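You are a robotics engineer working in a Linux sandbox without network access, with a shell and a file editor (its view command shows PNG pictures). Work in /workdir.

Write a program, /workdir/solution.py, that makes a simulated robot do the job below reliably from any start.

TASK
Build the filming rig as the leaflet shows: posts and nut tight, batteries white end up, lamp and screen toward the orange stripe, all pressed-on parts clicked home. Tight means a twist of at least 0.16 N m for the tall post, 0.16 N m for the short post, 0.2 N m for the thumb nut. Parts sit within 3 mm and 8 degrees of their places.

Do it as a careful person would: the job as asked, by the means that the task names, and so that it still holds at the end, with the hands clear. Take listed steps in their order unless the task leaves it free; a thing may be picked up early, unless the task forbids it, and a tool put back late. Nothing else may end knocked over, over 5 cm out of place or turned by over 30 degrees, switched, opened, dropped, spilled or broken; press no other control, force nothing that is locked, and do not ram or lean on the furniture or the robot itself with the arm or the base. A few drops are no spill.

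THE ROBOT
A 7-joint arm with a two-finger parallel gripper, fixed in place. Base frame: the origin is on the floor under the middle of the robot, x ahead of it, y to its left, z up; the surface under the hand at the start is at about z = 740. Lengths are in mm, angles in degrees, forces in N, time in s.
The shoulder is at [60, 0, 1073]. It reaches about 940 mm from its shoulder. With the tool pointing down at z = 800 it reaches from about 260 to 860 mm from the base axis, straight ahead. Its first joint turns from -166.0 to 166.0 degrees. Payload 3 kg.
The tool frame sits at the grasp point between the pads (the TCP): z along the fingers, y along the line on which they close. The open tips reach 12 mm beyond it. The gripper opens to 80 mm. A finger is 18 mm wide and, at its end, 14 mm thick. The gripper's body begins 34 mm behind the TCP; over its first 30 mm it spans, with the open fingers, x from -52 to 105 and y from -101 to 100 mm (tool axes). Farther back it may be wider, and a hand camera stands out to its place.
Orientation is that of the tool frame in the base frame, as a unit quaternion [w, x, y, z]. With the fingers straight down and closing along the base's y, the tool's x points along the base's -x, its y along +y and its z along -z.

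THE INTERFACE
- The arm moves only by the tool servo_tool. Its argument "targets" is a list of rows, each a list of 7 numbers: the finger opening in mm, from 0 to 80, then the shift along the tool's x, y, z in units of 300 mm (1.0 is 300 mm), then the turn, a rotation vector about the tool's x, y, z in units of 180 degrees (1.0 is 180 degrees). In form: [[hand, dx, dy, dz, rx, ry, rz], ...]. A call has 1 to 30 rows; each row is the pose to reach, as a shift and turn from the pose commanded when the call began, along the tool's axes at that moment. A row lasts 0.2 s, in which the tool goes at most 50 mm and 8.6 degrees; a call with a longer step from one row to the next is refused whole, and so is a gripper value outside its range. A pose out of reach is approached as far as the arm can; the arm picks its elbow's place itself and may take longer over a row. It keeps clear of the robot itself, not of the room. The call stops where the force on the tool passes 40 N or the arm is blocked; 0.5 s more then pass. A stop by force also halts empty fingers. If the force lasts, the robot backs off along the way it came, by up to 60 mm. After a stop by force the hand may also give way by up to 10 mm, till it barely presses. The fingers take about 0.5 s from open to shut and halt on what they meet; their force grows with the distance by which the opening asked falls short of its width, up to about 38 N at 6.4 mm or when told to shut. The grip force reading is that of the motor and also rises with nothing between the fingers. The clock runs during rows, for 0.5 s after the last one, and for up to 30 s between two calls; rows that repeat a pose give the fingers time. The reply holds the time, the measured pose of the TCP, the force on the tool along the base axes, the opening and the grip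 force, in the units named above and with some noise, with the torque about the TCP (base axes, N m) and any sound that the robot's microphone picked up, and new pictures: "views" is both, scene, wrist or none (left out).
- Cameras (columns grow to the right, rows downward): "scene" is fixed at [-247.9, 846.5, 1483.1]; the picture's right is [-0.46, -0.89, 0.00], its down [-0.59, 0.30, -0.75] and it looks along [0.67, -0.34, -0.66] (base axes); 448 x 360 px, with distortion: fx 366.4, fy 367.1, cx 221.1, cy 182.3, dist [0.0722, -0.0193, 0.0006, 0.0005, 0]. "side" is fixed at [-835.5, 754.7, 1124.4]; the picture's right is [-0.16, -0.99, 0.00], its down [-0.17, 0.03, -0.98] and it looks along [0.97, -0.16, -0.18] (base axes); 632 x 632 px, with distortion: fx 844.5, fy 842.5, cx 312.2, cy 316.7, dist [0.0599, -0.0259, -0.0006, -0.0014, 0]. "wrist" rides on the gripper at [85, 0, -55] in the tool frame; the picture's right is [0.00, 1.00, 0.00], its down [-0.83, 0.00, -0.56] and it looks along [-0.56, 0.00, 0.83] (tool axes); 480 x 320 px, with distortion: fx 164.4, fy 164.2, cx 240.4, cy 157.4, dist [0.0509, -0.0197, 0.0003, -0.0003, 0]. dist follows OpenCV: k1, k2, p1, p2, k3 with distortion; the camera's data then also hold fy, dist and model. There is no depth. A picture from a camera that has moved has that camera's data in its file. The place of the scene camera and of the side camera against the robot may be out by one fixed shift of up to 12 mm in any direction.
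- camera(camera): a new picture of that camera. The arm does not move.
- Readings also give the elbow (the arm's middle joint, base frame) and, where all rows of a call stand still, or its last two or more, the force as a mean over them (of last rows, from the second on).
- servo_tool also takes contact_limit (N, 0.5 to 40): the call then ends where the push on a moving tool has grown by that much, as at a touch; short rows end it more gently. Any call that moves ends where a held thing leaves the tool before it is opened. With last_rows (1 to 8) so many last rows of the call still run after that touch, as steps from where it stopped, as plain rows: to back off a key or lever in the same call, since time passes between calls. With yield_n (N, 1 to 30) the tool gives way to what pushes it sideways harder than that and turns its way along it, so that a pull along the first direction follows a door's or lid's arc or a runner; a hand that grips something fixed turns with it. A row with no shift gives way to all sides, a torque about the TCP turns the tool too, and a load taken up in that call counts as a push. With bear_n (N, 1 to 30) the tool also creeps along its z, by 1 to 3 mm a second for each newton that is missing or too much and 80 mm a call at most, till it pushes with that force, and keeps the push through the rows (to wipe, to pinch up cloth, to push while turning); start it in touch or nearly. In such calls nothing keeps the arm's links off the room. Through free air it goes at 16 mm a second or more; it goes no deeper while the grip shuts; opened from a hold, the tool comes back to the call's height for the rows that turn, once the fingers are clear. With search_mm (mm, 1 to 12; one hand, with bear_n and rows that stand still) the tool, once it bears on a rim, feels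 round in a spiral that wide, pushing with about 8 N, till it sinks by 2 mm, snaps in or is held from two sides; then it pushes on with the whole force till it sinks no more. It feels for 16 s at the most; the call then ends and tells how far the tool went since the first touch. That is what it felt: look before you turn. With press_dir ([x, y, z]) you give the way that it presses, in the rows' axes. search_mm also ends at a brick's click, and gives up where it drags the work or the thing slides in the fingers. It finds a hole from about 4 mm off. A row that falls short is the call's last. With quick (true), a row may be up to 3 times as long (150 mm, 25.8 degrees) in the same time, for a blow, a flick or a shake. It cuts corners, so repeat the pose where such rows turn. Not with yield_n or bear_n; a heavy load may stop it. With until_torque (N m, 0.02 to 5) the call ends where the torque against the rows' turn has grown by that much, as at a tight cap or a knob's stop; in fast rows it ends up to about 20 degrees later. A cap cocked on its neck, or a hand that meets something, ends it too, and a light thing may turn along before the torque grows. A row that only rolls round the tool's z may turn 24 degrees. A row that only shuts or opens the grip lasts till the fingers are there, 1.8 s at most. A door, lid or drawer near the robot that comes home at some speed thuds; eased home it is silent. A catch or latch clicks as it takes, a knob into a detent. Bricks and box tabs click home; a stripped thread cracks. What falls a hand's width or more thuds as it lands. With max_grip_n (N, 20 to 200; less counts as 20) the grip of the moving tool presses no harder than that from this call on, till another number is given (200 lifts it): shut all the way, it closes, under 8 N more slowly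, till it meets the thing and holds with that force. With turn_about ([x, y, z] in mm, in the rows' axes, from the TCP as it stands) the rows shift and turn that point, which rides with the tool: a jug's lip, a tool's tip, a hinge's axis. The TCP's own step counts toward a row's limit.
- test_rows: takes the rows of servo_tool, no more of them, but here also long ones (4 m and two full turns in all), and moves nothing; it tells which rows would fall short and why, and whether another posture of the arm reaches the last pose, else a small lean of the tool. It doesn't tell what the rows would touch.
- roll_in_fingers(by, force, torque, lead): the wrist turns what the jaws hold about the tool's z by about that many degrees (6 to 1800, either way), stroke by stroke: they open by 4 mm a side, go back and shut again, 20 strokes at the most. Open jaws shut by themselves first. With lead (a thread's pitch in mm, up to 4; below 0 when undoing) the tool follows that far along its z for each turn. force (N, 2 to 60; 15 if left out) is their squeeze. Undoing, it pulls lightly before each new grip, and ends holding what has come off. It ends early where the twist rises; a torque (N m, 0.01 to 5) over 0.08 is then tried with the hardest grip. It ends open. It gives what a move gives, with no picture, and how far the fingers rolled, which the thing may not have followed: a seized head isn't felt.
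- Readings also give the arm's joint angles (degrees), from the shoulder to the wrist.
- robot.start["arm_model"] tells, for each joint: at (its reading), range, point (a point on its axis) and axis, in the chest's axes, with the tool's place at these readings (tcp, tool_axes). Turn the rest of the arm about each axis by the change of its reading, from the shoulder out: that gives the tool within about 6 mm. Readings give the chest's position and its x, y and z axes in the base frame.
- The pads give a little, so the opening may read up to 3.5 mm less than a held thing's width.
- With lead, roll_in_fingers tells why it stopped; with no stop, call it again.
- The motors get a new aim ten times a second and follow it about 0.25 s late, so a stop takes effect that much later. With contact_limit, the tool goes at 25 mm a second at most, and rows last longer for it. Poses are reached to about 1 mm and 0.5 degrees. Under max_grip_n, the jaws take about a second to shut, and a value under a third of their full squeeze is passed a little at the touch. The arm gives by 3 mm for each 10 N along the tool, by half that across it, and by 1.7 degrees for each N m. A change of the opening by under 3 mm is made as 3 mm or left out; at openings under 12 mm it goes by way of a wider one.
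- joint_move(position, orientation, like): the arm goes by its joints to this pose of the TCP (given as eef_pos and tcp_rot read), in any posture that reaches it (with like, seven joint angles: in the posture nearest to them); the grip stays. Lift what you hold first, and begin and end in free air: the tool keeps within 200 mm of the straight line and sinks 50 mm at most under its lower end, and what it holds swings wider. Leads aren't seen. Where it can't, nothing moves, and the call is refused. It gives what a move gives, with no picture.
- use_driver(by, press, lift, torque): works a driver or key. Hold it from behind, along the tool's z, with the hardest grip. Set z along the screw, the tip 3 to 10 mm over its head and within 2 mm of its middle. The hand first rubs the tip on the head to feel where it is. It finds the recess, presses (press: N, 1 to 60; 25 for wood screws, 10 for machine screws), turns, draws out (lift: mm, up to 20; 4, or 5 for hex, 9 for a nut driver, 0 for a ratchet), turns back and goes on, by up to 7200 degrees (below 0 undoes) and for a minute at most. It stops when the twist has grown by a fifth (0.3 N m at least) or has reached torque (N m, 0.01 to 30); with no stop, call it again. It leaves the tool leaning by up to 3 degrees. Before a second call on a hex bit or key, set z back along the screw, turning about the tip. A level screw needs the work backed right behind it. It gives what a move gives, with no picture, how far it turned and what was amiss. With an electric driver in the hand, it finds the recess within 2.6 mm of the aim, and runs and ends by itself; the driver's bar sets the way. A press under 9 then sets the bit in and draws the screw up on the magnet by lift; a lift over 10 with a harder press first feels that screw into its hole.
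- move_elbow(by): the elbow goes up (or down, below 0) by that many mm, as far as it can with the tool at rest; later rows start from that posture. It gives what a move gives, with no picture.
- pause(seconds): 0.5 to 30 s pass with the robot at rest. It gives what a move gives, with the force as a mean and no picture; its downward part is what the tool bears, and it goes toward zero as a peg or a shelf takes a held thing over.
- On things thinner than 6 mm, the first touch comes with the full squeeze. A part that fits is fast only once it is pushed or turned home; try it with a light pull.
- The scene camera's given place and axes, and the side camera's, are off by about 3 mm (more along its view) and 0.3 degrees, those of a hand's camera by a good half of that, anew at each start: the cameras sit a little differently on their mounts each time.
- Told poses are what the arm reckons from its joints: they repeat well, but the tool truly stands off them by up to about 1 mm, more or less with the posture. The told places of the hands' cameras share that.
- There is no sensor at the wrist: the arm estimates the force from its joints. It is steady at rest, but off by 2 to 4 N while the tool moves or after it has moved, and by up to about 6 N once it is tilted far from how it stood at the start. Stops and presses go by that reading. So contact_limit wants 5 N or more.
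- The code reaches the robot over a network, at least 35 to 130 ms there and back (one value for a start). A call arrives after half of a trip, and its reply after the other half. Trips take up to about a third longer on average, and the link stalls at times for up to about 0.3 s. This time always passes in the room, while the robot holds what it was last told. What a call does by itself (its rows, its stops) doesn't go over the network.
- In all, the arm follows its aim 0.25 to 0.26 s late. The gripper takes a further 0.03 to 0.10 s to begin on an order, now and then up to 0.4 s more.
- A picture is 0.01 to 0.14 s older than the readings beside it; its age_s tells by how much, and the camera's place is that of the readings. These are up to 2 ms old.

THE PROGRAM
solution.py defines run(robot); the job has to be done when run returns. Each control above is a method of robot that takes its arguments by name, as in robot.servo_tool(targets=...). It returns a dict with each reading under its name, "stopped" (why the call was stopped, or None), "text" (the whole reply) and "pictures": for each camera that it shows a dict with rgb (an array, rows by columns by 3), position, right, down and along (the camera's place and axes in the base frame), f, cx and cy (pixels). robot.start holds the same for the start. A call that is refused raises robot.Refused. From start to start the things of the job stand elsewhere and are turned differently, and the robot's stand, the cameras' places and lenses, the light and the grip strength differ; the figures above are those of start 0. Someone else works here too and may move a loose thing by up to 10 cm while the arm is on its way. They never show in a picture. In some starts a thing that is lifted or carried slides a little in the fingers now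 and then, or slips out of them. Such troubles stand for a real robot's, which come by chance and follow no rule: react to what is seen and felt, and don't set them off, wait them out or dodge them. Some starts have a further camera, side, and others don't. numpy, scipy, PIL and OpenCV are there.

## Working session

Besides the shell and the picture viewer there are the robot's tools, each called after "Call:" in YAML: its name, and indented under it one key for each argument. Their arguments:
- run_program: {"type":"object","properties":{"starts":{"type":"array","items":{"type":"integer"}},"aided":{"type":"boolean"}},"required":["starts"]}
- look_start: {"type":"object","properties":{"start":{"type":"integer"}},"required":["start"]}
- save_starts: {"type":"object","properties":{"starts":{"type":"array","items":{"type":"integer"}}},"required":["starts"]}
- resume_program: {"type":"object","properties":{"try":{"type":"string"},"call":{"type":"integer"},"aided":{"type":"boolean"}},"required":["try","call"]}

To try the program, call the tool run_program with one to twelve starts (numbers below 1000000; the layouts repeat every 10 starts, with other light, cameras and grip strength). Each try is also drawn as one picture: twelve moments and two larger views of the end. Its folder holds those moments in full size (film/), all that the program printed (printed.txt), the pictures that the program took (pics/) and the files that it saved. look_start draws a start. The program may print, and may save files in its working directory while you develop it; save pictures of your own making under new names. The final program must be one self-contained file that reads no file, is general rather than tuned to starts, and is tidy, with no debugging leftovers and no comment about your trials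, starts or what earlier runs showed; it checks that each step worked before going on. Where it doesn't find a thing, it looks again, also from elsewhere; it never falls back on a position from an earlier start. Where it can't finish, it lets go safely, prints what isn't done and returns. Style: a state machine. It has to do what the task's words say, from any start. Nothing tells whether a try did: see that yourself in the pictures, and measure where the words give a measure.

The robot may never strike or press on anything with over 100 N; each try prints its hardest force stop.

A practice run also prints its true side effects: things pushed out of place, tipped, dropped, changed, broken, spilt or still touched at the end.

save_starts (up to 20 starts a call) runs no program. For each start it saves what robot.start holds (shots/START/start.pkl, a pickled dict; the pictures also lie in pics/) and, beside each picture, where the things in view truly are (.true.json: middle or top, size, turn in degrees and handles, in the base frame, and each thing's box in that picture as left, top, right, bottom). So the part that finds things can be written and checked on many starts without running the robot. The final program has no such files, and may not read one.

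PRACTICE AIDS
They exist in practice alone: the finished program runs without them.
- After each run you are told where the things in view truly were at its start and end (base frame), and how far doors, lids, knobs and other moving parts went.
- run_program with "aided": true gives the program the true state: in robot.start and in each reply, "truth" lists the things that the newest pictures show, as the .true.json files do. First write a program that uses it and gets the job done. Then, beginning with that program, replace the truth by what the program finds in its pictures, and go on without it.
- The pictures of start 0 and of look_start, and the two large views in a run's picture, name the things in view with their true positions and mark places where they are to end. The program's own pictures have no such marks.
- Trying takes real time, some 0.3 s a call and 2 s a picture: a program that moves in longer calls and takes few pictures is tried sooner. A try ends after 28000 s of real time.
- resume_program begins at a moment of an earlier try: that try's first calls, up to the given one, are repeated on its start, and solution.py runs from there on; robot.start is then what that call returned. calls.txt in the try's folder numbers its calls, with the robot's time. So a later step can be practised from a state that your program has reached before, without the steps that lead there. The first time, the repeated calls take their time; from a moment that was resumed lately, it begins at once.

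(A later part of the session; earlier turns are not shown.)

```bash
cd /workdir; cat src/h_planner.py
```

```text
# ---------------------------------------------------------------- planning

HOVER = 34  # how far back from a grasp the hand takes its last look
BLOCKED = 25  # the cost of having to move a loose part out of the way first
LEANS = (0, 8, -8, 15, -15, 22, -22, 30, -30)
FAR_LEANS = (*LEANS, 38, -38, 46, -46, 54, -54)
WORK_SPOTS = [(*LAMP_STUD, 60), (*MIC_STUD, 40), (0, 30, 85)]  # where the hand must stand upright over the plate


class Kind(Enum):
    MOUNT = "mount"
    PARK = "set aside"
    TURN = "turn upright"
    DRAG = "draw nearer"
    PUSH = "push back"
    NUDGE = "draw into the open"


@dataclass
class Move:
    kind: Kind
    name: str
    grip: Grip
    grasp: np.ndarray  # the tool in the thing's frame
    goal: np.ndarray
    costs: Counter  # by cause; a thing in the way is named

    @property
    def cost(self):
        return self.costs.total()

    def resembles(self, other):
        return (self.kind, self.name) == (other.kind, other.name) and np.allclose(self.grasp, other.grasp, atol=0.3)


def dragged(place, handle, shift, radius):
    """The places of a thing that swings freely behind the handle it is drawn by; radius is that of its footing."""
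    places, count = [], int(np.linalg.norm(shift) / 15) + 2
    for _ in range(count):
        arm, step = (apply(place, handle) - place[:3, 3]) * (1, 1, 0), shift / count
        spin = np.degrees(np.cross(arm, step)[2] / (radius ** 2 + arm @ arm))
        place = upright(*(place[:3, 3] + step + arm - turn(Z, spin) @ arm), yaw_of(place) + spin)
        places.append(place)
    return places


def sample(items, count):
    """At most count of the items, chosen at random."""
    return [items[k] for k in np.random.default_rng().permutation(len(items))[:count]]


def cheapest(options, count=None):
    """The cheapest of the possible options, each of which begins with its costs."""
    return sorted((option for option in options if option[0].total() < np.inf), key=lambda o: o[0].total())[:count]


def turns_left(name, place):
    """How often a part that lies like this must be turned before it stands."""
    x, y, z = place[2, :3]
    direct = any(grip.across in (None, "x" if abs(y) > abs(x) else "y") for grip in TURNING_GRIPS[name])
    return 0 if z > 0.85 else 1 if z > -0.3 and direct else 2


@lru_cache(None)
def landings(name, heading=0):
    """The poses in which a part can be let go on a table at height 0, each with the rest that it then falls into.

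    A round part is taken to have its line at that heading level.
    """
    shape, found = SHAPES[name], []
    spins = (-heading, 180 - heading) if name in ROUND else (0,)
    for rest, spin in itertools.product(rests(name), spins):
        size = np.ptp(apply(rest, shape.corners), axis=0)
        steepest = 0.45 * np.degrees(np.arctan(size[:2].min() / size[2]))
        tilts = [axis * tilt for axis in (X, Y) for tilt in (-16, -8, 8, 16) if abs(tilt) < steepest]
        found += [(shape.laid(turn(tilt, 1) @ rest[:3, :3] @ turn(Z, spin)), rest) for tilt in (0 * X, *tilts)]
    return found


class Planner:
    """Chooses how to take each thing and where to put it, within reach and clear of all else."""

    def __init__(self, arm, bench):
        self.arm, self.bench = arm, bench
        self.failed = []  # moves that ended in trouble
        self.drawn = {name: np.eye(4) for name in LOOSE}  # how far each thing has been slid, in its own frame

    def home(self, name):
        """Where a thing would stand if the robot had not slid it."""
        return self.bench.places[name] @ inverse(self.drawn[name])

    def is_loose(self, name):
        return name in STEPS and name not in self.bench.bases

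    def crowding(self, gaps, margin):
        """The costs of passing things by these gaps; under margin, a thing is in the way."""
        return Counter({name: max(margin + 5 - gap, 0) if gap >= margin else BLOCKED if self.is_loose(name) else np.inf
                        for name, gap in gaps.items()})

    def handling(self, name, place, grip, grasp, ignore=()):
        """The costs of having the hand at a thing: of coming to it, gripping it and rising."""
        tool = place @ grasp
        spare = self.arm.spare_reach(tool)
        if spare < 6:
            return Counter(reach=np.inf)
        approach = [backed(tool, length) for length in (0, HOVER / 2, HOVER)]
        gaps = self.bench.hand_gaps(approach + [raised(tool, 20), raised(tool, 45)], grip.opening, [name, *ignore])
        gaps["itself"] = gap_between(hand_shape(round(grip.opening)), approach, SHAPES[name], place)
        costs = self.crowding(gaps, 1.2)
        if np.inf not in costs.values():
            costs |= self.crowding(self.bench.gaps(WRIST, [pose(self.arm.wrist(tool))]), 0)
            costs |= self.crowding(self.bench.hand_gaps([tool], grip.width, [name, *ignore]), 1.2)
        return costs + Counter(reach=(30 - spare) / 5, lean=np.linalg.norm(attitude(tool)[1]) / 6,
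                               roll=abs(self.arm.roll(tool)) / 120)

    def transfers(self, kind, name, goals, leans):
        """The ways to pick up a part and bring it to one of the goals."""
        place, step = self.bench.places[name], STEPS[name]
        above = step.rest if kind is Kind.MOUNT and step.joint != "snap" else 0
        for (rank, grip), lean in itertools.product(enumerate(step.grips), leans):
            grasps = grip.grasps([lean])
            picks = cheapest((self.handling(name, place, grip, grasp), grasp) for grasp in grasps)
            for (costs, grasp), goal in itertools.product(picks[:1] if name in ROUND else picks, goals):
                for spun in [goal @ other @ inverse(grasp) for other in grasps] if name in ROUND else [goal]:
                    yield Move(kind, name, grip, grasp, spun,
                               costs + self.handling(name, raised(spun, above), grip, grasp) + Counter(grip=2 * rank))

    def mounts(self, name):
        return self.transfers(Kind.MOUNT, name, self.bench.seats(name), LEANS)

    def free_spots(self, name, size, avoid=(), margin=0):
        """Points with bare table for size round them, and for margin more toward the points to avoid; nearest first."""
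        bench, here = self.bench, self.bench.places[name][:3, 3]
        spots = [self.arm.spot(self.arm.bearing(here) + side, radius, bench.table)
                 for radius in range(480, 750, 20) for side in np.arange(-50, 50, 2.5)]
        disc = (size + 12) * np.array([direction(side) * share for side in range(0, 360, 30) for share in (0, 0.5, 1)])
        taken = []
        for spot in sorted(spots, key=lambda spot: np.linalg.norm(spot - here)):
            if (all(np.hypot(*np.subtract(spot, point)[:2]) > margin + size for point in avoid)
                    and all(np.linalg.norm(spot - other) > 50 for other in taken) and bench.is_bare(spot + disc).all()
                    and self.room_at(spot, name) > size + NEAR):
                taken.append(spot)
                yield spot

    def room_at(self, spot, name):
        """How far other things than this one are from a spot on the table."""
        above = spot + np.outer((10, 60), Z)
        return min(shape.gap(apply(inverse(place), above)).min() for shape, place in self.bench.others([name]))

    def parkings(self, name, avoid=(), margin=0):
        """The ways to set a part down on bare table near at hand, at least margin from the points to avoid."""
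        if not self.bench.stands(name):
            return self.turnings(name, avoid, margin)
        place, shape = self.bench.places[name], SHAPES[name]
        spots = self.free_spots(name, np.hypot(*np.maximum(-shape.low, shape.high)[:2]), avoid, margin)
        yaw = yaw_of(place) - self.arm.bearing(place[:3, 3])
        goals = (upright(*spot, self.arm.bearing(spot) + yaw) for spot in spots)
        goals = itertools.islice((goal for goal in goals if distance(goal, place) > 50), 2)
        return self.transfers(Kind.PARK, name, list(goals), FAR_LEANS)

    def fallen_holds(self, name):
        """The costs, grips and grasps, from all sides, that keep the hand above what a fallen part lies on."""
        place = self.bench.places[name]
        floor = max((apply(place, SHAPES[name].cloud)[:, 2]).min(), self.bench.table) + 2.4
        for grip in TURNING_GRIPS[name]:
            lever = np.linalg.norm(grip.point - SHAPES[name].middle)
            grasps = np.array(grip.grasps(np.arange(0, 360, 7.5)))
            skews, descents = np.abs((place @ grasps)[:, 2, 1]), -(place @ grasps)[:, 2, 2]
            usable = (skews < min(skews.min() + 0.02, 0.45)) & (descents > 0.25)
            for grasp, descent in zip(grasps[usable], descents[usable]):
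                least = max(floor - lowest(hand_shape(round(grip.opening)), place @ grasp), 0) / descent
                for short in [short for short in (least, 5, 9) if least <= short < 12]:
                    yield Counter(grip=short / 3 + lever / 15), grip, backed(grasp, short)

    def turning_holds(self, name):
        """The holds on a fallen part, each with a pose in which the hand can then let it go on a table."""
        place = self.bench.places[name]
        for costs, grip, grasp in sample(list(self.fallen_holds(name)), 500):
            for landing, rest in landings(name, round(angle_of(grasp[:3, 1])) if name in ROUND else 0):
                tool = landing @ grasp
                if abs(tool[2, 1]) < 0.05 and tool[2, 2] < -0.25 and lowest(hand_shape(round(grip.opening)), tool) > 2:
                    tilt = np.degrees(np.linalg.norm(landing[2, :3] - rest[2, :3]))
                    strain = 8 * (1 + tool[2, 2]) ** 2 + 8 * (1 + (place @ grasp)[2, 2]) ** 2
                    added = Counter(turns=35 * turns_left(name, rest), tilt=tilt / 3, strain=strain)
                    yield costs + added, grip, grasp, landing

    def turnings(self, name, avoid=(), margin=0):
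        """The ways to pick up a fallen part and set it down upright, or at least nearer to that."""
        arm, place, picks = self.arm, self.bench.places[name], []
        for _, alike in itertools.groupby(cheapest(self.turning_holds(name)), lambda hold: hold[0]["turns"]):
            picks += cheapest(((costs + self.handling(name, place, grip, grasp), grip, grasp, landing)
                               for costs, grip, grasp, landing in sample(list(alike), 200)), 5)
        spots = sorted(itertools.islice(self.free_spots(name, SHAPES[name].radius, avoid, margin), 25),
                       key=lambda spot: max(arm.radius(spot) - 580, 0) / 3 - min(self.room_at(spot, name), 140))
        for costs, grip, grasp, landing in cheapest(picks, 10):
            for spot, yaw in itertools.product(spots[:3], range(0, 360, 30)):
                goal = upright(*spot, yaw) @ shifted(landing, -apply(landing, SHAPES[name].middle) * (1, 1, 0))
                next_up = goal[:3, 0 if turns_left(name, goal) == 2 else 2]
                askew = 20 * (1 + direction(arm.bearing(spot)) @ next_up) * (name in IN_SLOTS)
                yield Move(Kind.TURN, name, grip, grasp, goal,
                           costs + self.handling(name, goal, grip, grasp) + Counter(askew=askew))

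    def fallen_mounts(self, name):
        """The ways to bring a fallen flat part straight to its seat."""
        place = self.bench.places[name]
        for (costs, grip, grasp), goal in itertools.product(self.fallen_holds(name), self.bench.seats(name)):
            if grasp[2, 2] < -0.4:
                yield Move(Kind.MOUNT, name, grip, grasp, goal,
                           costs + self.handling(name, place, grip, grasp) + self.handling(name, goal, grip, grasp))

    def nudges(self, name):
        """The ways to draw a part that cannot be gripped into the open, with the shut fingers pressed on it."""
        bench, place, shape = self.bench, self.bench.places[name], SHAPES[name]
        top, holds = bench.surface(apply(place, shape.middles[:1]))[0], []
        for roll, lean in itertools.product(range(-90, 181, 15), (0, 20, -20, 40, -40, 55, -55)):
            tool = tool_at(top, self.arm.bearing(top) + roll, lean)
            corners = apply(tool, hand_shape(0).corners)
            tip = corners[corners[:, 2] < corners[:, 2].min() + 0.1].mean(0)
            grasp = inverse(place) @ shifted(tool, top + 5 * Z - tip)
            holds.append((self.handling(name, place, FINGERTIPS, grasp), grasp))

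        def cramp(spot):
            return max(self.arm.radius(spot) - 650, 0) / 2 + max(90 - self.room_at((*spot[:2], bench.table), name), 0)

        for side, length in itertools.product(range(0, 360, 20), (30, 60, 90)):
            shift = direction(side) * length
            way = line(place, shifted(place, shift), 10)
            rubs = min(bench.gaps(shape, [raised(at, 3) for at in way], [name]).values())
            rolls = np.linalg.norm(np.cross(place[:3, 2], direction(side))) * (name in ROUND)
            if cramp(top + shift) < cramp(top) - 10 and rubs > -1:
                for costs, grasp in cheapest(holds, 8):
                    gaps = bench.hand_gaps([at @ grasp for at in way], 0, [name])
                    yield Move(Kind.NUDGE, name, FINGERTIPS, grasp, way[-1], costs + self.crowding(gaps, 3)
                               + Counter(cramp=cramp(top + shift), way=length / 10, rolls=20 * rolls))

    def spare_reach(self, name, place):
        """How well the work on a thing, or on what it carries, would lie within reach if it stood at place."""
        if name == "plate":
            return min(map(self.arm.spare_upright, apply(place, WORK_SPOTS)))
        if name == "block":
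            return min(self.spare_reach(item, place @ IN_BLOCK[item]) for item in self.bench.group(name)[1:])
        return self.arm.spare_upright(apply(place, STEPS[name].grips[0].point))

    def handles(self, name):
        """The grips to draw a thing by, each with the part that it takes; and the radius of the thing's footing."""
        if name == "plate":
            return [(post, STEPS[post].grips[0]) if self.bench.bases.get(post) == name else (name, grip)
                    for post, grip in STUD_GRIPS.items()], 130
        if name == "block":
            return [(item, STEPS[item].grips[0]) for item in self.bench.group(name)[1:] if item not in IN_SLOTS], 75
        return [(name, grip) for grip in NEAR_GRIPS.get(name, ())], 1e3

    def drags(self, name):
        """The ways to draw a thing over the table till it lies within reach."""
        bench, place, group = self.bench, self.bench.places[name], self.bench.group(name)
        handles, footing = self.handles(name)
        lack = 26 - self.spare_reach(name, place)
        for part, grip in handles:
            holds = [(self.handling(part, bench.places[part], grip, grasp), bench.places[part] @ grasp)
                     for grasp in grip.grasps(FAR_LEANS if part == name else LEANS)]
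            for (costs, tool), side in itertools.product(cheapest(holds, 3), range(-60, 61, 10)):
                handle, heading = apply(inverse(place), tool[:3, 3]), -direction(self.arm.bearing(tool[:3, 3]) + side)
                ways = [(dragged(place, handle, heading * length, footing), length) for length in range(15, 230, 10)]
                way, length = min(ways, key=lambda pair: self.shortfall(name, pair[0][-1]) + pair[1] / 30)
                if self.shortfall(name, way[-1]) < 0.7 * lack:
                    tools = line(tool, shifted(tool, heading * length), 20)
                    yield Move(Kind.DRAG, name, grip, inverse(place) @ tool, shifted(place, heading * length),
                               costs + self.crowding(bench.hand_gaps(tools, grip.opening, group), 2.5)
                               + self.crowding(bench.gaps(SHAPES[name], way[1:], group), 5)
                               + Counter(way=(length / 30) ** 2, lack=self.shortfall(name, way[-1]),
                                         spin=abs(wrap(yaw_of(way[-1]) - yaw_of(place))) / 1.5))

    def shortfall(self, name, place):
        """How far a place falls short of being within easy reach and, for the plate, of being near its home."""
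        astray = distance(place, self.home(name)) - 44 if name == "plate" else 0
        return max(26 - self.spare_reach(name, place), 0) + max(astray, 0) / 2

    def pushes(self):
        """The ways to push the block back to where it stood."""
        place, home = self.bench.places["block"], self.home("block")
        for grip, stance in itertools.product(PUSH_GRIPS, ((90, 0), (90, 15), (90, 30), (270, 0), (270, -20))):
            grasp = tool_at(grip.point, *stance)
            gaps = self.bench.hand_gaps([at @ grasp for at in line(place, home, 20)], grip.opening, ["block"])
            ends = self.handling("block", place, grip, grasp) + self.handling("block", home, grip, grasp)
            yield Move(Kind.PUSH, "block", grip, grasp, home, ends + self.crowding(gaps, 2.5))

    def best(self, moves, depth=2):
        """The cheapest of the moves, or the move that clears its way; None if there is none."""
        moves = sorted((move for move in moves if move.cost < np.inf),
                       key=lambda move: move.cost + 6 * sum(move.resembles(other) for other in self.failed))
        tried = Counter()
        for move in moves:
            blocker = next((name for name, cost in move.costs.items() if name in STEPS and cost >= BLOCKED), None)
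            if not blocker:
                return move
            tried[blocker] += 1
            if depth and tried[blocker] <= 2:
                place = self.bench.places[move.name]
                way = line(place, move.goal, 20) if move.kind in (Kind.DRAG, Kind.PUSH) else [move.goal]
                avoid = [at[:3, 3] for at in (place, *way)]
                clearing = self.aside(blocker, avoid, SHAPES[move.name].radius + 50, depth - 1)
                if clearing:
                    return clearing
        return None

    def aside(self, name, avoid=(), margin=0, depth=2):
        """The move that sets a loose part down elsewhere, or first draws it near enough for that."""
        move = self.best(self.parkings(name, avoid, margin), depth)
        return self.best(self.drags(name), depth) if not move and self.bench.stands(name) else move

    def toward_mounting(self, name):
        """The next move that brings the part nearer to its place on the rig."""
        for carrier in {"plate", self.bench.root(name)} - {name}:
            if self.spare_reach(carrier, self.bench.places[carrier]) < 13:
                move = self.best(self.drags(carrier))
                if move:
                    return move
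        if not self.bench.stands(name):
            return (name in IN_SLOTS and self.best(self.fallen_mounts(name))
                    or self.best(self.turnings(name)) or self.best(self.nudges(name)))
        move = self.best(self.mounts(name))
        if move and move.kind is Kind.MOUNT:
            for other in self.hemmed_in(move):
                return self.best(self.parkings(other, [move.goal[:3, 3]], 150)) or move
        if not move and self.is_loose(name):
            move = self.aside(name)
        return move

    def can_take(self, name):
        return any(self.handling(name, self.bench.places[name], grip, grasp).total() < np.inf
                   for grip in STEPS[name].grips for grasp in grip.grasps(LEANS))

    def hemmed_in(self, move):
        """The loose parts that can be taken now, but no longer once the move is made."""
        future = Planner(self.arm, copy.copy(self.bench))
        future.bench.places = {**self.bench.places, move.name: move.goal}
        future.bench.bases = {**self.bench.bases, move.name: STEPS[move.name].base}
        return [name for name, place in future.bench.places.items() if future.is_loose(name)
                and distance(place, move.goal) < 220 and not future.can_take(name) and self.can_take(name)]

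    def screwing_arc(self, name):
        """The heading at which to begin a stroke, and how far the hand can turn from there."""
        grip = STEPS[name].grips[0]
        point, rolls = apply(self.bench.seat(name), grip.point), np.arange(ROLL_RANGE[1], ROLL_RANGE[0], -3)
        headings = self.arm.bearing(point) + rolls

        def is_clear(heading):
            return min(self.bench.hand_gaps([tool_at(point, heading)], grip.opening, [name]).values()) > 2.5

        runs = [list(run) for clear, run in itertools.groupby(headings, is_clear) if clear]
        run = max(runs, key=len, default=[0])
        if run[0] - run[-1] < 18:
            raise Trouble(f"there is no room to turn the {name}")
        spare = max(run[0] - run[-1] - 150, 0) / 2
        return run[0] - spare, run[0] - run[-1] - 2 * spare
```

```bash
cd /workdir; export OMP_NUM_THREADS=1 OPENBLAS_NUM_THREADS=1; python3 dev/mk.py final; wc -l solution.py; grep -n "dev\b\|debug\|pickle\|open(" solution.py | head; cp solution.py /tmp/solution_049.py; cp -r src /tmp/src_049; cat src/b_parts.py
```

```text
2293 solution.py
1110:    def is_open(self, points):
1369:                        lambda cells: bench.is_open(cells) & (np.hypot(*(cells - middle)[:, :2].T) < radius))
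1401:        spots = spots[bench.is_open(spots)]
1446:        tiles = [tile for tile in tiles if bench.is_open(tile + 50 * np.array([X, -X, Y, -Y])).any()]


# ---------------------------------------------------------------- the parts
# A part's frame lies at the middle of its foot; its front (stripe, screen, lip) faces -y.

UP, UNDER, FRONT = (0, 0, 1), (0, 0, -1), (0, -1, 0)
PLATE_TOP = 11.2
BOSS, LAMP_STUD, MIC_STUD = (0, -21.5), (-135, 10.5), (135, 10.5)

SCREEN = [box(x, (-4.1, -4.1), z, colour, FRONT) for x, z, colour in (  # the panels of the picture that it shows
    (139, (3, 67.5), "any"), ((50.3, 69.5), (3, 67.5), "any"), ((-20.3, 11.7), (22, 52), "any"),
    ((22, 36.7), (19, 46), "any"), ((-69.5, -20.3), (3, 29), "paper"))]
BATTERY = Shape(rod(14, (0, 36), "green"), rod(14, (36, 49), "white"), spacing=2)
SHAPES = {
    "plate": Shape(box(329.2, (-52.6, 59.8), (3, PLATE_TOP)), box(329, (-59.8, -52.6), (3, PLATE_TOP), "orange"),
                   rod(6.3, (PLATE_TOP, 23.4), "steel", LAMP_STUD), rod(6.3, (PLATE_TOP, 23.4), "steel", MIC_STUD),
                   box(12, (-27.5, -15.5), (PLATE_TOP, 21.7), "steel"), rod(6.3, (21.7, 33), "steel", BOSS)),
    "leaflet": Shape(box(423, (0, 3), (0, 305), "paper"), spacing=8),
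    "block": Shape(box(170, 130, (0, 23.8), "wood"), box(168, 4, (23.8, 23.8), "any", UP),
                   box(168, (43.3, 52.7), (23.8, 23.8), "any", UP), rod(15.2, (23.8, 23.8), "any", (-60, -45), UP),
                   rod(15.2, (23.8, 23.8), "any", (-10, -45), UP)),
    "lamp": Shape(box(83.7, (-15.9, 24), (0, 75.2)), box(69.6, (-23.6, -15.9), (0, 8.5)),
                  box((34.8, 41.85), (-23.6, -15.9), (0, 75)), box((-41.85, -34.8), (-23.6, -15.9), (0, 75)),
                  box(69.4, (-15.9, -15.9), (8.8, 71), "white", FRONT),
                  rod(15.2, (75.2, 75.2), at=(16, 8), facing=UP), rod(15.2, (75.2, 75.2), at=(-16, 8), facing=UP)),
    "cradle": Shape(box(44, (-35.4, 36), (0, 12.2)), box(44, (28.7, 36), (12.2, 83.8)),
                    box(43.6, (15, 19), (12.2, 23.2), "orange"), rod(5.8, (83.8, 95.3), "steel", (0, 32.3)),
                    box(13.4, (-25.7, -12.3), (12.2, 12.2), facing=UP)),
    "nut": Shape(rod(24.7, (0, 17.2), "gold"), rod(23, (17.2, 18.2), "gold"), rod(6.5, (0, 0), "any", facing=UNDER),
                 spacing=2),
    "short post": Shape(rod(26.2, (0, 31.5), "red"), rod(24.4, (31.5, 34.8), "red"), rod(11.8, (34.8, 47.8), "any"),
                        spacing=2),
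    "holder": Shape(rod(31.8, (0, 45.1), "white"), rod(23.3, (45.1, 45.1), "any", facing=UP), spacing=2),
    "cover": Shape(box(59.5, 23.4, (0, 18.4), "any"), box(59.5, 23.4, (18.4, 19), "grey"),
                   box(51, 18.2, (0, 0), facing=UNDER), spacing=2),
    "windscreen": Shape(rod(38, (0, 38.5)), rod(27, (38.5, 43.5)), spacing=2),
    "clamp": Shape(box(35.7, 27.8, (8.3, 22.2)), box(35.6, (-13.8, -9.3), (0, 8.3), "orange"),
                   box(35.7, (9.8, 13.9), (0, 8.3)), rod(7.4, (22.2, 22.2), at=(0, 5.1), facing=UP), spacing=2),
    "tall post": Shape(rod(26.2, (0, 56.5), "any"), rod(24.4, (56.5, 59.8), "steel"), rod(11.8, (59.8, 72.8), "steel"),
                       spacing=2),
    "left battery": BATTERY,
    "right battery": BATTERY,
    "filter": Shape(box(76, 3.2, (0, 68), "amber"), box(25.5, 3.2, (68, 73.4), "amber"),
                    box(25.5, 12, (73.4, 88), "amber")),
    "phone": Shape(box(146, 8.2, (0, 70.5), "teal"), *SCREEN),
    "microphone": Shape(rod(19.8, (0, 72), "any"), rod(16, (72, 94)), rod(10, (94, 98.2)), spacing=2),
}
ROUND = {name for name, shape in SHAPES.items() if shape.round.all()}
LEANING = pose((0, 0, 4), turn(X, -30))  # how the leaflet stands
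IN_BLOCK = {"left battery": upright(-60, -45, 6), "right battery": upright(-10, -45, 6),
            "microphone": upright(50, -45, 6), "filter": upright(0, 0, 6), "phone": upright(0, 48, 6)}
IN_SLOTS = ("filter", "phone")  # these can slide along their slots in the block
REVERSIBLE = ("filter", "cover")  # these fit either way round
LOOSE = [name for name in SHAPES if name not in IN_BLOCK]  # what stands on the table at first
TUMBLES = {"cradle": ((0, 128.5, 270), (90, 270)), "filter": ((0, 86.5, 180, 273.5), (90, 270)),
           "phone": ((0, 90, 180, 270), (270,))}  # the turns about x and y, where they are not those of a box


def rests(name):
    """The poses in which a part can lie on a table at height 0, upright first."""
    about_x, about_y = ((0, 90, 180), ()) if name in ROUND else TUMBLES.get(name, ((0, 90, 180, 270), (90, 270)))
    return [SHAPES[name].laid(turn(axis, angle)) for axis, angles in ((X, about_x), (Y, about_y)) for angle in angles]


def leanings(name, rest):
    """The poses in which a part lies about like this, but with one side up on something low."""
    return [SHAPES[name].laid(turn(axis, tilt) @ rest[:3, :3])
            for axis in ((X,) if name in ROUND else (X, Y)) for tilt in (-15, 15)]


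@dataclass(frozen=True)
class Grip:
    """Where the pads go, the width between them, and the axis along which they close (None: any level one)."""
    point: tuple
    width: float
    across: str = None
    force: float = 200
    squash: float = 3.5
    clearance: float = 13

    @property
    def opening(self):
        return min(self.width + self.clearance, 80)

    def fits(self, width):
        return self.width - self.squash < width < self.width + 2.5

    def grasps(self, leans):
        """Poses of the tool in the part's frame."""
        headings = {None: range(0, 360, 15), "x": (90, 270), "y": (0, 180), "z": (0, 180)}[self.across]
        frame = pose(self.point, turn(X, 90 * (self.across == "z")))
        return [frame @ tool_at((0, 0, 0), heading, lean) for heading in headings for lean in leans]


def grips_at(width, across=None, x=(0,), y=(0,), z=(0,), **softness):
    return [Grip(point, width, across, **softness) for point in itertools.product(x, y, z)]


@dataclass(frozen=True)
class Step:
    """How a part joins its base. Heights count from its seat: it meets the base at entry and sinks freely to rest."""
    base: str
    seat: tuple
    joint: str
    entry: float
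    rest: float
    grips: tuple
    shy: float = 0  # keeps the part this far in front of its base on the way down to the entry
    pecks: tuple = ()  # where to try a part that would jam if it were rubbed round to find its way in


BATTERY_GRIPS = (Grip((0, 0, 49), 14),)
STEPS = {  # in the leaflet's order
    "tall post": Step("plate", (*LAMP_STUD, PLATE_TOP), "screw", 12.2, 4, (Grip((0, 0, 47), 25.6),)),
    "short post": Step("plate", (*MIC_STUD, PLATE_TOP), "screw", 12.2, 4, (Grip((0, 0, 23), 25.6),)),
    "cradle": Step("plate", (0, -2.5, PLATE_TOP), "slot", 22, 0,
                   (Grip((0, 32.3, 72), 44, "x"), Grip((0, 32.3, 73), 7.3, "y"))),
    "nut": Step("plate", (*BOSS, 23.3), "screw", 9.8, 6, (Grip((0, 0, 15.5), 24.7), Grip((0, 0, 17.5), 24.7))),
    "lamp": Step("tall post", (0, -4.3, 59.5), "snap", 13.5, 3, (Grip((0, 4.3, 56), 39.9, "y"),)),
    "holder": Step("short post", (0, 0, 34.5), "snap", 13, 6, (Grip((0, 0, 32), 31.8),)),
    "left battery": Step("lamp", (-16, 8, 37), "slot", 38, 3.5, BATTERY_GRIPS),
    "right battery": Step("lamp", (16, 8, 37), "slot", 38, 3.5, BATTERY_GRIPS),
    "filter": Step("lamp", (0, -17.6, 6), "slot", 63, 0, (Grip((0, 0, 84), 25.5, "x"), Grip((0, 0, 84), 12, "y")),
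                   shy=2.5, pecks=((0, 1), (1, 0.6), (-1, 0.6), (2, 0.6), (-2, 0.6), (0, 2))),
    "cover": Step("lamp", (0, 8, 75.3), "snap", 11, 2, (Grip((0, 0, 15), 59.5, "x"), Grip((0, 0, 17.5), 59.5, "x"),
                                                        Grip((0, 0, 17.5), 23.4, "y"))),
    "phone": Step("cradle", (0, 24, 12), "slot", 11.5, 0, (Grip((-37, 0, 59), 8.2, "y"), Grip((37, 0, 59), 8.2, "y")),
                  shy=4, pecks=((0, 1), (0, 2), (0, -1))),
    "microphone": Step("holder", (0, 0, 19), "slot", 26, 0, (Grip((0, 0, 86), 16),)),
    "windscreen": Step("microphone", (0, 0, 72), "snap", 26, 2, (Grip((0, 0, 29), 38, force=20, squash=18),)),
    "clamp": Step("cradle", (0, 27.1, 76.3), "snap", 11, 3,
                  (Grip((0, 0, 17), 27.8, "y"), Grip((0, 3.5, 21), 35.7, "x"))),
}
STUD_GRIPS = {"tall post": Grip((*LAMP_STUD, 28), 6.3), "short post": Grip((*MIC_STUD, 28), 6.3)}
NEAR_GRIPS = {"lamp": [Grip((x, -32.5, z), 7, "x") for x in (-38.3, 38.3) for z in (40, 55)],
              "cradle": [Grip((0, y, 18), 44, "x") for y in (0, -22)]}  # to draw a part by that is too far to lift
PUSH_GRIPS = [Grip((x, -82, 19), width, "x") for x, width in ((0, 67), (20, 50), (-20, 50))]
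FINGERTIPS = Grip((0, 0, 0), 0, clearance=0)
TURNING_GRIPS = {  # to take a fallen part by, from any side
    "tall post": grips_at(25.6, z=(15, 30, 45)) + grips_at(72.8, "z", z=(36.4,)),
    "short post": grips_at(25.6, z=(8, 16, 24)) + grips_at(47.8, "z", z=(23.9,)),
    "cradle": (grips_at(44, "x", y=(32.3,), z=(10, 45, 72)) + grips_at(44, "x", y=(-25, 0), z=(6,))
               + grips_at(7.3, "y", x=(-12, 12), y=(32.3,), z=(55, 72))
               + grips_at(12.2, "z", x=(-14, 14), y=(-26,), z=(6.1,))),
    "nut": grips_at(24.7, z=(5, 9, 13)) + grips_at(18.2, "z", z=(9.1,)),
    "lamp": (grips_at(47.6, "y", x=(-38, 38), y=(0.2,), z=(14, 38, 61))
             + grips_at(75.2, "z", x=(-30, 0, 30), y=(-6, 4, 14), z=(37.6,))),
    "holder": grips_at(31.8, z=(10, 22, 35)) + grips_at(45.1, "z", z=(22.5,)),
    "left battery": grips_at(14, z=(5, 15, 25, 35, 44)) + grips_at(49, "z", z=(24.5,)),
    "right battery": grips_at(14, z=(5, 15, 25, 35, 44)) + grips_at(49, "z", z=(24.5,)),
    "filter": (grips_at(25.5, "x", z=(81, 85)) + grips_at(12, "y", z=(81,))
               + grips_at(3.2, "y", x=(-29, 29), z=(9, 34, 59), squash=2.8)),
    "cover": (grips_at(59.5, "x", y=(-6, 0, 6), z=(5, 13)) + grips_at(23.4, "y", x=(-20, 0, 20), z=(5, 13))
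              + grips_at(19, "z", x=(-22, 22), z=(9.5,))),
    "phone": (grips_at(8.2, "y", x=(-58, -37, 37, 58), z=(12, 59))
              + grips_at(70.5, "z", x=(0, 20), y=(-6, 6), z=(35.25,))),
    "microphone": grips_at(19.8, z=(15, 45, 62)) + grips_at(16, z=(85,)),
    "windscreen": grips_at(38, z=(10, 20, 30), force=20, squash=18),
    "clamp": grips_at(35.7, "x", y=(-8, 0, 8), z=(12, 18)) + grips_at(27.8, "y", x=(-11, 0, 11), z=(6, 16)),
}
```

Call:
run_program:
  starts: [200,201,202,203,204,205,206,207,208]
  aided: false

```text
start 200: the program ran to its end; ended at 1425 s after 581 calls; force stops 0; side effects: none; picture: runs/049_start200/film.png
truly, at the start (base frame, mm): rig plate middle [494.0, 590.0, 757.0], turned -41.0 degrees; phone cradle middle [188.0, 840.0, 788.0], turned -18.0 degrees; smartphone middle [778.0, 441.0, 781.0], turned -46.0 degrees; microphone middle [746.0, 340.0, 795.0], turned -46.0 degrees; lamp filter middle [744.0, 407.0, 790.0], turned -46.0 degrees; battery middle [670.0, 419.0, 770.0], turned -46.0 degrees; battery middle [704.0, 383.0, 770.0], turned -46.0 degrees; tall post middle [308.0, 758.0, 776.0], turned 128.0 degrees; short post middle [467.0, 385.0, 764.0], turned 115.0 degrees; thumb nut middle [343.0, 506.0, 749.0], turned 169.0 degrees; video lamp middle [348.0, 834.0, 777.0], turned -63.0 degrees; battery cover middle [249.0, 557.0, 749.0], turned -57.0 degrees; top clamp middle [423.0, 461.0, 751.0], turned -35.0 degrees; microphone holder middle [566.0, 308.0, 762.0], turned -35.0 degrees; windscreen middle [698.0, 268.0, 762.0], turned -76.0 degrees; parts block middle [744.0, 407.0, 752.0], turned -46.0 degrees
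truly, at the end (base frame, mm): rig plate middle [493.0, 589.0, 757.0], turned -41.0 degrees; phone cradle middle [492.0, 587.0, 799.0], turned -41.0 degrees; smartphone middle [506.0, 605.0, 798.0], turned -40.0 degrees; microphone middle [602.0, 507.0, 855.0], turned -10.0 degrees; lamp filter middle [384.0, 669.0, 861.0], turned -41.0 degrees; battery middle [389.0, 698.0, 873.0], turned -14.0 degrees; battery middle [413.0, 677.0, 873.0], turned 50.0 degrees; tall post middle [398.0, 685.0, 788.0], turned 118.0 degrees; short post middle [602.0, 508.0, 775.0], turned 120.0 degrees; thumb nut middle [479.0, 572.0, 772.0], turned -63.0 degrees; video lamp middle [396.0, 682.0, 849.0], turned -41.0 degrees; battery cover middle [401.0, 688.0, 896.0], turned -41.0 degrees; top clamp middle [509.0, 607.0, 838.0], turned -40.0 degrees; microphone holder middle [602.0, 508.0, 809.0], turned -17.0 degrees; windscreen middle [602.0, 507.0, 899.0], turned -58.0 degrees; parts block middle [730.0, 415.0, 752.0], turned -40.0 degrees
The rig is built.

start 201: the program ran to its end; ended at 1768 s after 732 calls; force stops 0; side effects: none; picture: runs/049_start201/film.png
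truly, at the start (base frame, mm): rig plate middle [515.0, 620.0, 757.0], turned -61.0 degrees; phone cradle middle [151.0, 801.0, 788.0], turned -86.0 degrees; smartphone middle [813.0, 439.0, 781.0], turned -51.0 degrees; microphone middle [772.0, 342.0, 795.0], turned -51.0 degrees; lamp filter middle [775.0, 409.0, 790.0], turned -51.0 degrees; battery middle [703.0, 427.0, 770.0], turned -51.0 degrees; battery middle [734.0, 388.0, 770.0], turned -51.0 degrees; tall post middle [252.0, 750.0, 776.0], turned 121.0 degrees; short post middle [422.0, 368.0, 764.0], turned 156.0 degrees; thumb nut middle [331.0, 487.0, 749.0], turned 156.0 degrees; video lamp middle [378.0, 834.0, 777.0], turned -52.0 degrees; battery cover middle [201.0, 653.0, 749.0], turned -44.0 degrees; top clamp middle [431.0, 498.0, 751.0], turned -63.0 degrees; microphone holder middle [605.0, 401.0, 762.0], turned -29.0 degrees; windscreen middle [710.0, 293.0, 762.0], turned -10.0 degrees
truly, at the end (base frame, mm): rig plate middle [504.0, 582.0, 757.0], turned -49.0 degrees; phone cradle middle [502.0, 580.0, 799.0], turned -49.0 degrees; smartphone middle [520.0, 595.0, 798.0], turned -50.0 degrees; microphone middle [599.0, 486.0, 855.0], turned -34.0 degrees; lamp filter middle [405.0, 676.0, 861.0], turned -49.0 degrees; battery middle [415.0, 705.0, 873.0], turned 25.0 degrees; battery middle [436.0, 681.0, 873.0], turned 40.0 degrees; tall post middle [423.0, 691.0, 788.0], turned -78.0 degrees; short post middle [600.0, 487.0, 775.0], turned 153.0 degrees; thumb nut middle [487.0, 568.0, 772.0], turned -90.0 degrees; video lamp middle [420.0, 689.0, 849.0], turned -49.0 degrees; battery cover middle [426.0, 694.0, 896.0], turned -49.0 degrees; top clamp middle [522.0, 598.0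, 838.0], turned -49.0 degrees; microphone holder middle [600.0, 487.0, 809.0], turned -19.0 degrees; windscreen middle [599.0, 486.0, 899.0], turned 2.0 degrees; parts block middle [763.0, 414.0, 752.0], turned -50.0 degrees
tall post, carry: the arm was stopped on its way: stopped in row 7: the held thing left the tool; the commanded pose is now the measured one
The rig is built.

start 202: the program ran to its end; ended at 1511 s after 614 calls; force stops 0; side effects: none; picture: runs/049_start202/film.png
truly, at the start (base frame, mm): rig plate middle [473.0, 589.0, 757.0], turned -43.0 degrees; phone cradle middle [172.0, 745.0, 788.0], turned -71.0 degrees; smartphone middle [743.0, 474.0, 781.0], turned -42.0 degrees; microphone middle [717.0, 372.0, 795.0], turned -42.0 degrees; lamp filter middle [710.0, 438.0, 790.0], turned -42.0 degrees; battery middle [636.0, 446.0, 770.0], turned -42.0 degrees; battery middle [673.0, 412.0, 770.0], turned -42.0 degrees; tall post middle [452.0, 772.0, 776.0], turned 120.0 degrees; short post middle [563.0, 322.0, 764.0], turned 105.0 degrees; thumb nut middle [323.0, 544.0, 749.0], turned 131.0 degrees; video lamp middle [353.0, 820.0, 777.0], turned -59.0 degrees; battery cover middle [278.0, 792.0, 749.0], turned -25.0 degrees; top clamp middle [412.0, 458.0, 751.0], turned -47.0 degrees; microphone holder middle [632.0, 339.0, 762.0], turned -32.0 degrees; windscreen middle [668.0, 204.0, 762.0], turned -49.0 degrees
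truly, at the end (base frame, mm): rig plate middle [471.0, 589.0, 757.0], turned -43.0 degrees; phone cradle middle [469.0, 588.0, 799.0], turned -43.0 degrees; smartphone middle [484.0, 604.0, 798.0], turned -43.0 degrees; microphone middle [576.0, 505.0, 855.0], turned -28.0 degrees; lamp filter middle [364.0, 672.0, 861.0], turned -42.0 degrees; battery middle [369.0, 703.0, 873.0], turned 48.0 degrees; battery middle [393.0, 681.0, 873.0], turned 48.0 degrees; tall post middle [378.0, 688.0, 788.0], turned 94.0 degrees; short post middle [577.0, 505.0, 775.0], turned 124.0 degrees; thumb nut middle [456.0, 573.0, 772.0], turned -109.0 degrees; video lamp middle [376.0, 686.0, 849.0], turned -42.0 degrees; battery cover middle [381.0, 691.0, 896.0], turned -43.0 degrees; top clamp middle [487.0, 607.0, 838.0], turned -43.0 degrees; microphone holder middle [577.0, 505.0, 809.0], turned -16.0 degrees; windscreen middle [576.0, 505.0, 899.0], turned -17.0 degrees; parts block middle [702.0, 435.0, 752.0], turned -42.0 degrees
The rig is built.

start 203: the program ran to its end; ended at 1440 s after 599 calls; force stops 0; side effects: none; picture: runs/049_start203/film.png
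truly, at the start (base frame, mm): rig plate middle [511.0, 604.0, 757.0], turned -39.0 degrees; phone cradle middle [233.0, 826.0, 788.0], turned -95.0 degrees; smartphone middle [817.0, 451.0, 781.0], turned -53.0 degrees; microphone middle [773.0, 355.0, 795.0], turned -53.0 degrees; lamp filter middle [779.0, 422.0, 790.0], turned -53.0 degrees; battery middle [706.0, 443.0, 770.0], turned -53.0 degrees; battery middle [737.0, 403.0, 770.0], turned -53.0 degrees; tall post middle [291.0, 740.0, 776.0], turned 133.0 degrees; short post middle [510.0, 305.0, 764.0], turned 115.0 degrees; thumb nut middle [322.0, 546.0, 749.0], turned 145.0 degrees; video lamp middle [381.0, 827.0, 777.0], turned -19.0 degrees; battery cover middle [327.0, 615.0, 749.0], turned -52.0 degrees; top clamp middle [387.0, 520.0, 751.0], turned -34.0 degrees; microphone holder middle [540.0, 404.0, 762.0], turned -70.0 degrees; windscreen middle [613.0, 359.0, 762.0], turned -83.0 degrees
truly, at the end (base frame, mm): rig plate middle [510.0, 604.0, 757.0], turned -39.0 degrees; phone cradle middle [510.0, 603.0, 799.0], turned -39.0 degrees; smartphone middle [524.0, 621.0, 798.0], turned -39.0 degrees; microphone middle [621.0, 527.0, 855.0], turned -8.0 degrees; lamp filter middle [399.0, 680.0, 861.0], turned -39.0 degrees; battery middle [402.0, 710.0, 873.0], turned 6.0 degrees; battery middle [427.0, 690.0, 873.0], turned 24.0 degrees; tall post middle [412.0, 697.0, 788.0], turned 126.0 degrees; short post middle [622.0, 527.0, 775.0], turned 122.0 degrees; thumb nut middle [497.0, 587.0, 772.0], turned -94.0 degrees; video lamp middle [409.0, 694.0, 849.0], turned -39.0 degrees; battery cover middle [414.0, 700.0, 896.0], turned -39.0 degrees; top clamp middle [526.0, 624.0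, 838.0], turned -39.0 degrees; microphone holder middle [622.0, 527.0, 809.0], turned -77.0 degrees; windscreen middle [621.0, 527.0, 899.0], turned -33.0 degrees; parts block middle [785.0, 406.0, 752.0], turned -53.0 degrees
The rig is built.

start 204: the program ran to its end; ended at 1528 s after 616 calls; force stops 0; side effects: none; picture: runs/049_start204/film.png
truly, at the start (base frame, mm): rig plate middle [530.0, 577.0, 757.0], turned -40.0 degrees; phone cradle middle [183.0, 769.0, 788.0], turned -78.0 degrees; smartphone middle [788.0, 418.0, 781.0], turned -56.0 degrees; microphone middle [739.0, 324.0, 795.0], turned -56.0 degrees; lamp filter middle [748.0, 391.0, 790.0], turned -56.0 degrees; battery middle [677.0, 415.0, 770.0], turned -56.0 degrees; battery middle [705.0, 374.0, 770.0], turned -56.0 degrees; tall post middle [426.0, 786.0, 776.0], turned 131.0 degrees; short post middle [477.0, 420.0, 764.0], turned 170.0 degrees; thumb nut middle [332.0, 511.0, 749.0], turned 136.0 degrees; video lamp middle [353.0, 835.0, 777.0], turned -21.0 degrees; battery cover middle [353.0, 725.0, 749.0], turned -39.0 degrees; top clamp middle [431.0, 455.0, 751.0], turned -77.0 degrees; microphone holder middle [482.0, 351.0, 762.0], turned -61.0 degrees; windscreen middle [572.0, 229.0, 762.0], turned -36.0 degrees
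truly, at the end (base frame, mm): rig plate middle [530.0, 575.0, 757.0], turned -39.0 degrees; phone cradle middle [528.0, 573.0, 799.0], turned -39.0 degrees; smartphone middle [543.0, 591.0, 798.0], turned -40.0 degrees; microphone middle [641.0, 497.0, 855.0], turned -39.0 degrees; lamp filter middle [419.0, 651.0, 861.0], turned -39.0 degrees; battery middle [422.0, 681.0, 873.0], turned 50.0 degrees; battery middle [447.0, 661.0, 873.0], turned 48.0 degrees; tall post middle [432.0, 668.0, 788.0], turned 108.0 degrees; short post middle [641.0, 497.0, 775.0], turned -168.0 degrees; thumb nut middle [516.0, 558.0, 772.0], turned -101.0 degrees; video lamp middle [429.0, 665.0, 849.0], turned -39.0 degrees; battery cover middle [434.0, 671.0, 896.0], turned -39.0 degrees; top clamp middle [545.0, 594.0, 838.0], turned -40.0 degrees; microphone holder middle [641.0, 497.0, 809.0], turned -71.0 degrees; windscreen middle [641.0, 497.0, 899.0], turned -30.0 degrees; parts block middle [740.0, 389.0, 752.0], turned -55.0 degrees
The rig is built.

start 205: the program ran to its end; ended at 1444 s after 582 calls; force stops 1, the hardest at 42 N; side effects: none; picture: runs/049_start205/film.png
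truly, at the start (base frame, mm): rig plate middle [508.0, 594.0, 757.0], turned -52.0 degrees; phone cradle middle [193.0, 822.0, 788.0], turned -55.0 degrees; smartphone middle [810.0, 438.0, 781.0], turned -38.0 degrees; microphone middle [792.0, 334.0, 795.0], turned -38.0 degrees; lamp filter middle [780.0, 400.0, 790.0], turned -38.0 degrees; battery middle [705.0, 401.0, 770.0], turned -38.0 degrees; battery middle [745.0, 371.0, 770.0], turned -38.0 degrees; tall post middle [315.0, 687.0, 776.0], turned 123.0 degrees; short post middle [552.0, 375.0, 764.0], turned 145.0 degrees; thumb nut middle [325.0, 550.0, 749.0], turned 155.0 degrees; video lamp middle [355.0, 826.0, 777.0], turned -34.0 degrees; battery cover middle [211.0, 642.0, 749.0], turned -45.0 degrees; top clamp middle [431.0, 485.0, 751.0], turned -46.0 degrees; microphone holder middle [453.0, 328.0, 762.0], turned -34.0 degrees; windscreen middle [641.0, 189.0, 762.0], turned -48.0 degrees
truly, at the end (base frame, mm): rig plate middle [517.0, 570.0, 757.0], turned -51.0 degrees; phone cradle middle [515.0, 569.0, 799.0], turned -50.0 degrees; smartphone middle [533.0, 583.0, 798.0], turned -49.0 degrees; microphone middle [610.0, 472.0, 855.0], turned -19.0 degrees; lamp filter middle [421.0, 667.0, 861.0], turned -51.0 degrees; battery middle [432.0, 695.0, 873.0], turned 9.0 degrees; battery middle [452.0, 670.0, 873.0], turned 41.0 degrees; tall post middle [439.0, 681.0, 788.0], turned 100.0 degrees; short post middle [610.0, 472.0, 775.0], turned 157.0 degrees; thumb nut middle [500.0, 556.0, 772.0], turned -94.0 degrees; video lamp middle [436.0, 678.0, 849.0], turned -51.0 degrees; battery cover middle [442.0, 683.0, 896.0], turned -50.0 degrees; top clamp middle [535.0, 586.0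, 838.0], turned -50.0 degrees; microphone holder middle [610.0, 472.0, 809.0], turned -39.0 degrees; windscreen middle [610.0, 472.0, 899.0], turned -24.0 degrees; parts block middle [771.0, 397.0, 752.0], turned -38.0 degrees
tall post, insert: the tall post did not go in
The rig is built.

start 206: the program ran to its end; ended at 1539 s after 623 calls; force stops 0; side effects: none; picture: runs/049_start206/film.png
truly, at the start (base frame, mm): rig plate middle [527.0, 611.0, 757.0], turned -48.0 degrees; phone cradle middle [173.0, 778.0, 788.0], turned -81.0 degrees; smartphone middle [792.0, 434.0, 781.0], turned -33.0 degrees; microphone middle [783.0, 329.0, 795.0], turned -33.0 degrees; lamp filter middle [766.0, 394.0, 790.0], turned -33.0 degrees; battery middle [691.0, 389.0, 770.0], turned -33.0 degrees; battery middle [733.0, 362.0, 770.0], turned -33.0 degrees; tall post middle [263.0, 745.0, 776.0], turned 148.0 degrees; short post middle [606.0, 392.0, 764.0], turned 129.0 degrees; thumb nut middle [313.0, 488.0, 749.0], turned 102.0 degrees; video lamp middle [382.0, 790.0, 777.0], turned -47.0 degrees; battery cover middle [255.0, 552.0, 749.0], turned -43.0 degrees; top clamp middle [342.0, 580.0, 751.0], turned -53.0 degrees; microphone holder middle [581.0, 344.0, 762.0], turned -29.0 degrees; windscreen middle [658.0, 315.0, 762.0], turned -38.0 degrees
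truly, at the end (base frame, mm): rig plate middle [518.0, 595.0, 757.0], turned -41.0 degrees; phone cradle middle [516.0, 593.0, 799.0], turned -42.0 degrees; smartphone middle [532.0, 610.0, 798.0], turned -42.0 degrees; microphone middle [626.0, 512.0, 855.0], turned -11.0 degrees; lamp filter middle [409.0, 675.0, 861.0], turned -41.0 degrees; battery middle [414.0, 705.0, 873.0], turned 2.0 degrees; battery middle [438.0, 684.0, 873.0], turned 49.0 degrees; tall post middle [423.0, 691.0, 788.0], turned 107.0 degrees; short post middle [626.0, 513.0, 775.0], turned 148.0 degrees; thumb nut middle [503.0, 578.0, 772.0], turned -139.0 degrees; video lamp middle [421.0, 689.0, 849.0], turned -41.0 degrees; battery cover middle [426.0, 694.0, 896.0], turned -41.0 degrees; top clamp middle [534.0, 613.0, 838.0], turned -42.0 degrees; microphone holder middle [626.0, 513.0, 809.0], turned -11.0 degrees; windscreen middle [626.0, 512.0, 899.0], turned -20.0 degrees; parts block middle [736.0, 404.0, 752.0], turned -33.0 degrees
The rig is built.

start 207: the program ran to its end; ended at 1338 s after 525 calls; force stops 0; side effects: none; picture: runs/049_start207/film.png
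truly, at the start (base frame, mm): rig plate middle [660.0, 150.0, 757.0], turned -90.0 degrees; phone cradle middle [604.0, 525.0, 788.0], turned -86.0 degrees; smartphone middle [805.0, -193.0, 781.0], turned -59.0 degrees; microphone middle [751.0, -284.0, 795.0], turned -59.0 degrees; lamp filter middle [763.0, -218.0, 790.0], turned -59.0 degrees; battery middle [694.0, -190.0, 770.0], turned -59.0 degrees; battery middle [720.0, -233.0, 770.0], turned -59.0 degrees; tall post middle [602.0, 363.0, 776.0], turned 99.0 degrees; short post middle [386.0, 18.0, 764.0], turned 84.0 degrees; thumb nut middle [475.0, 265.0, 749.0], turned 78.0 degrees; video lamp middle [675.0, 384.0, 777.0], turned -106.0 degrees; battery cover middle [497.0, 347.0, 749.0], turned -123.0 degrees; top clamp middle [542.0, 236.0, 751.0], turned -107.0 degrees; microphone holder middle [536.0, -109.0, 762.0], turned -85.0 degrees; windscreen middle [410.0, -151.0, 762.0], turned -70.0 degrees
truly, at the end (base frame, mm): rig plate middle [660.0, 151.0, 757.0], turned -90.0 degrees; phone cradle middle [657.0, 151.0, 799.0], turned -90.0 degrees; smartphone middle [680.0, 153.0, 798.0], turned -90.0 degrees; microphone middle [669.0, 17.0, 855.0], turned -30.0 degrees; lamp filter middle [647.0, 285.0, 861.0], turned -90.0 degrees; battery middle [674.0, 302.0, 873.0], turned -15.0 degrees; battery middle [674.0, 270.0, 873.0], turned 1.0 degrees; tall post middle [670.0, 286.0, 788.0], turned 101.0 degrees; short post middle [669.0, 16.0, 775.0], turned 86.0 degrees; thumb nut middle [638.0, 151.0, 772.0], turned 177.0 degrees; video lamp middle [666.0, 286.0, 849.0], turned -90.0 degrees; battery cover middle [674.0, 286.0, 896.0], turned -90.0 degrees; top clamp middle [684.0, 151.0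, 838.0], turned -90.0 degrees; microphone holder middle [669.0, 16.0, 809.0], turned -71.0 degrees; windscreen middle [669.0, 17.0, 899.0], turned -40.0 degrees; leaflet middle [858.0, 162.0, 873.0], turned -92.0 degrees
The rig is built.

start 208: the program ran to its end; ended at 1495 s after 612 calls; force stops 0; side effects: none; picture: runs/049_start208/film.png
truly, at the start (base frame, mm): rig plate middle [507.0, 581.0, 757.0], turned -39.0 degrees; phone cradle middle [277.0, 845.0, 788.0], turned -39.0 degrees; smartphone middle [792.0, 447.0, 781.0], turned -43.0 degrees; microphone middle [765.0, 345.0, 795.0], turned -43.0 degrees; lamp filter middle [759.0, 412.0, 790.0], turned -43.0 degrees; battery middle [685.0, 420.0, 770.0], turned -43.0 degrees; battery middle [721.0, 386.0, 770.0], turned -43.0 degrees; tall post middle [340.0, 701.0, 776.0], turned 127.0 degrees; short post middle [472.0, 318.0, 764.0], turned 106.0 degrees; thumb nut middle [311.0, 541.0, 749.0], turned 99.0 degrees; video lamp middle [368.0, 794.0, 777.0], turned -49.0 degrees; battery cover middle [269.0, 594.0, 749.0], turned -56.0 degrees; top clamp middle [471.0, 445.0, 751.0], turned -64.0 degrees; microphone holder middle [592.0, 298.0, 762.0], turned -31.0 degrees; windscreen middle [652.0, 335.0, 762.0], turned -62.0 degrees
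truly, at the end (base frame, mm): rig plate middle [506.0, 580.0, 757.0], turned -39.0 degrees; phone cradle middle [505.0, 578.0, 799.0], turned -39.0 degrees; smartphone middle [519.0, 596.0, 798.0], turned -39.0 degrees; microphone middle [618.0, 503.0, 855.0], turned -39.0 degrees; lamp filter middle [395.0, 655.0, 861.0], turned -39.0 degrees; battery middle [398.0, 686.0, 873.0], turned 51.0 degrees; battery middle [423.0, 666.0, 873.0], turned 51.0 degrees; tall post middle [408.0, 673.0, 788.0], turned 121.0 degrees; short post middle [618.0, 502.0, 775.0], turned 99.0 degrees; thumb nut middle [493.0, 563.0, 772.0], turned -150.0 degrees; video lamp middle [406.0, 670.0, 849.0], turned -39.0 degrees; battery cover middle [411.0, 676.0, 896.0], turned -39.0 degrees; top clamp middle [521.0, 599.0, 838.0], turned -39.0 degrees; microphone holder middle [618.0, 502.0, 809.0], turned -25.0 degrees; windscreen middle [618.0, 503.0, 899.0], turned -58.0 degrees; parts block middle [748.0, 412.0, 752.0], turned -42.0 degrees
The rig is built.
```

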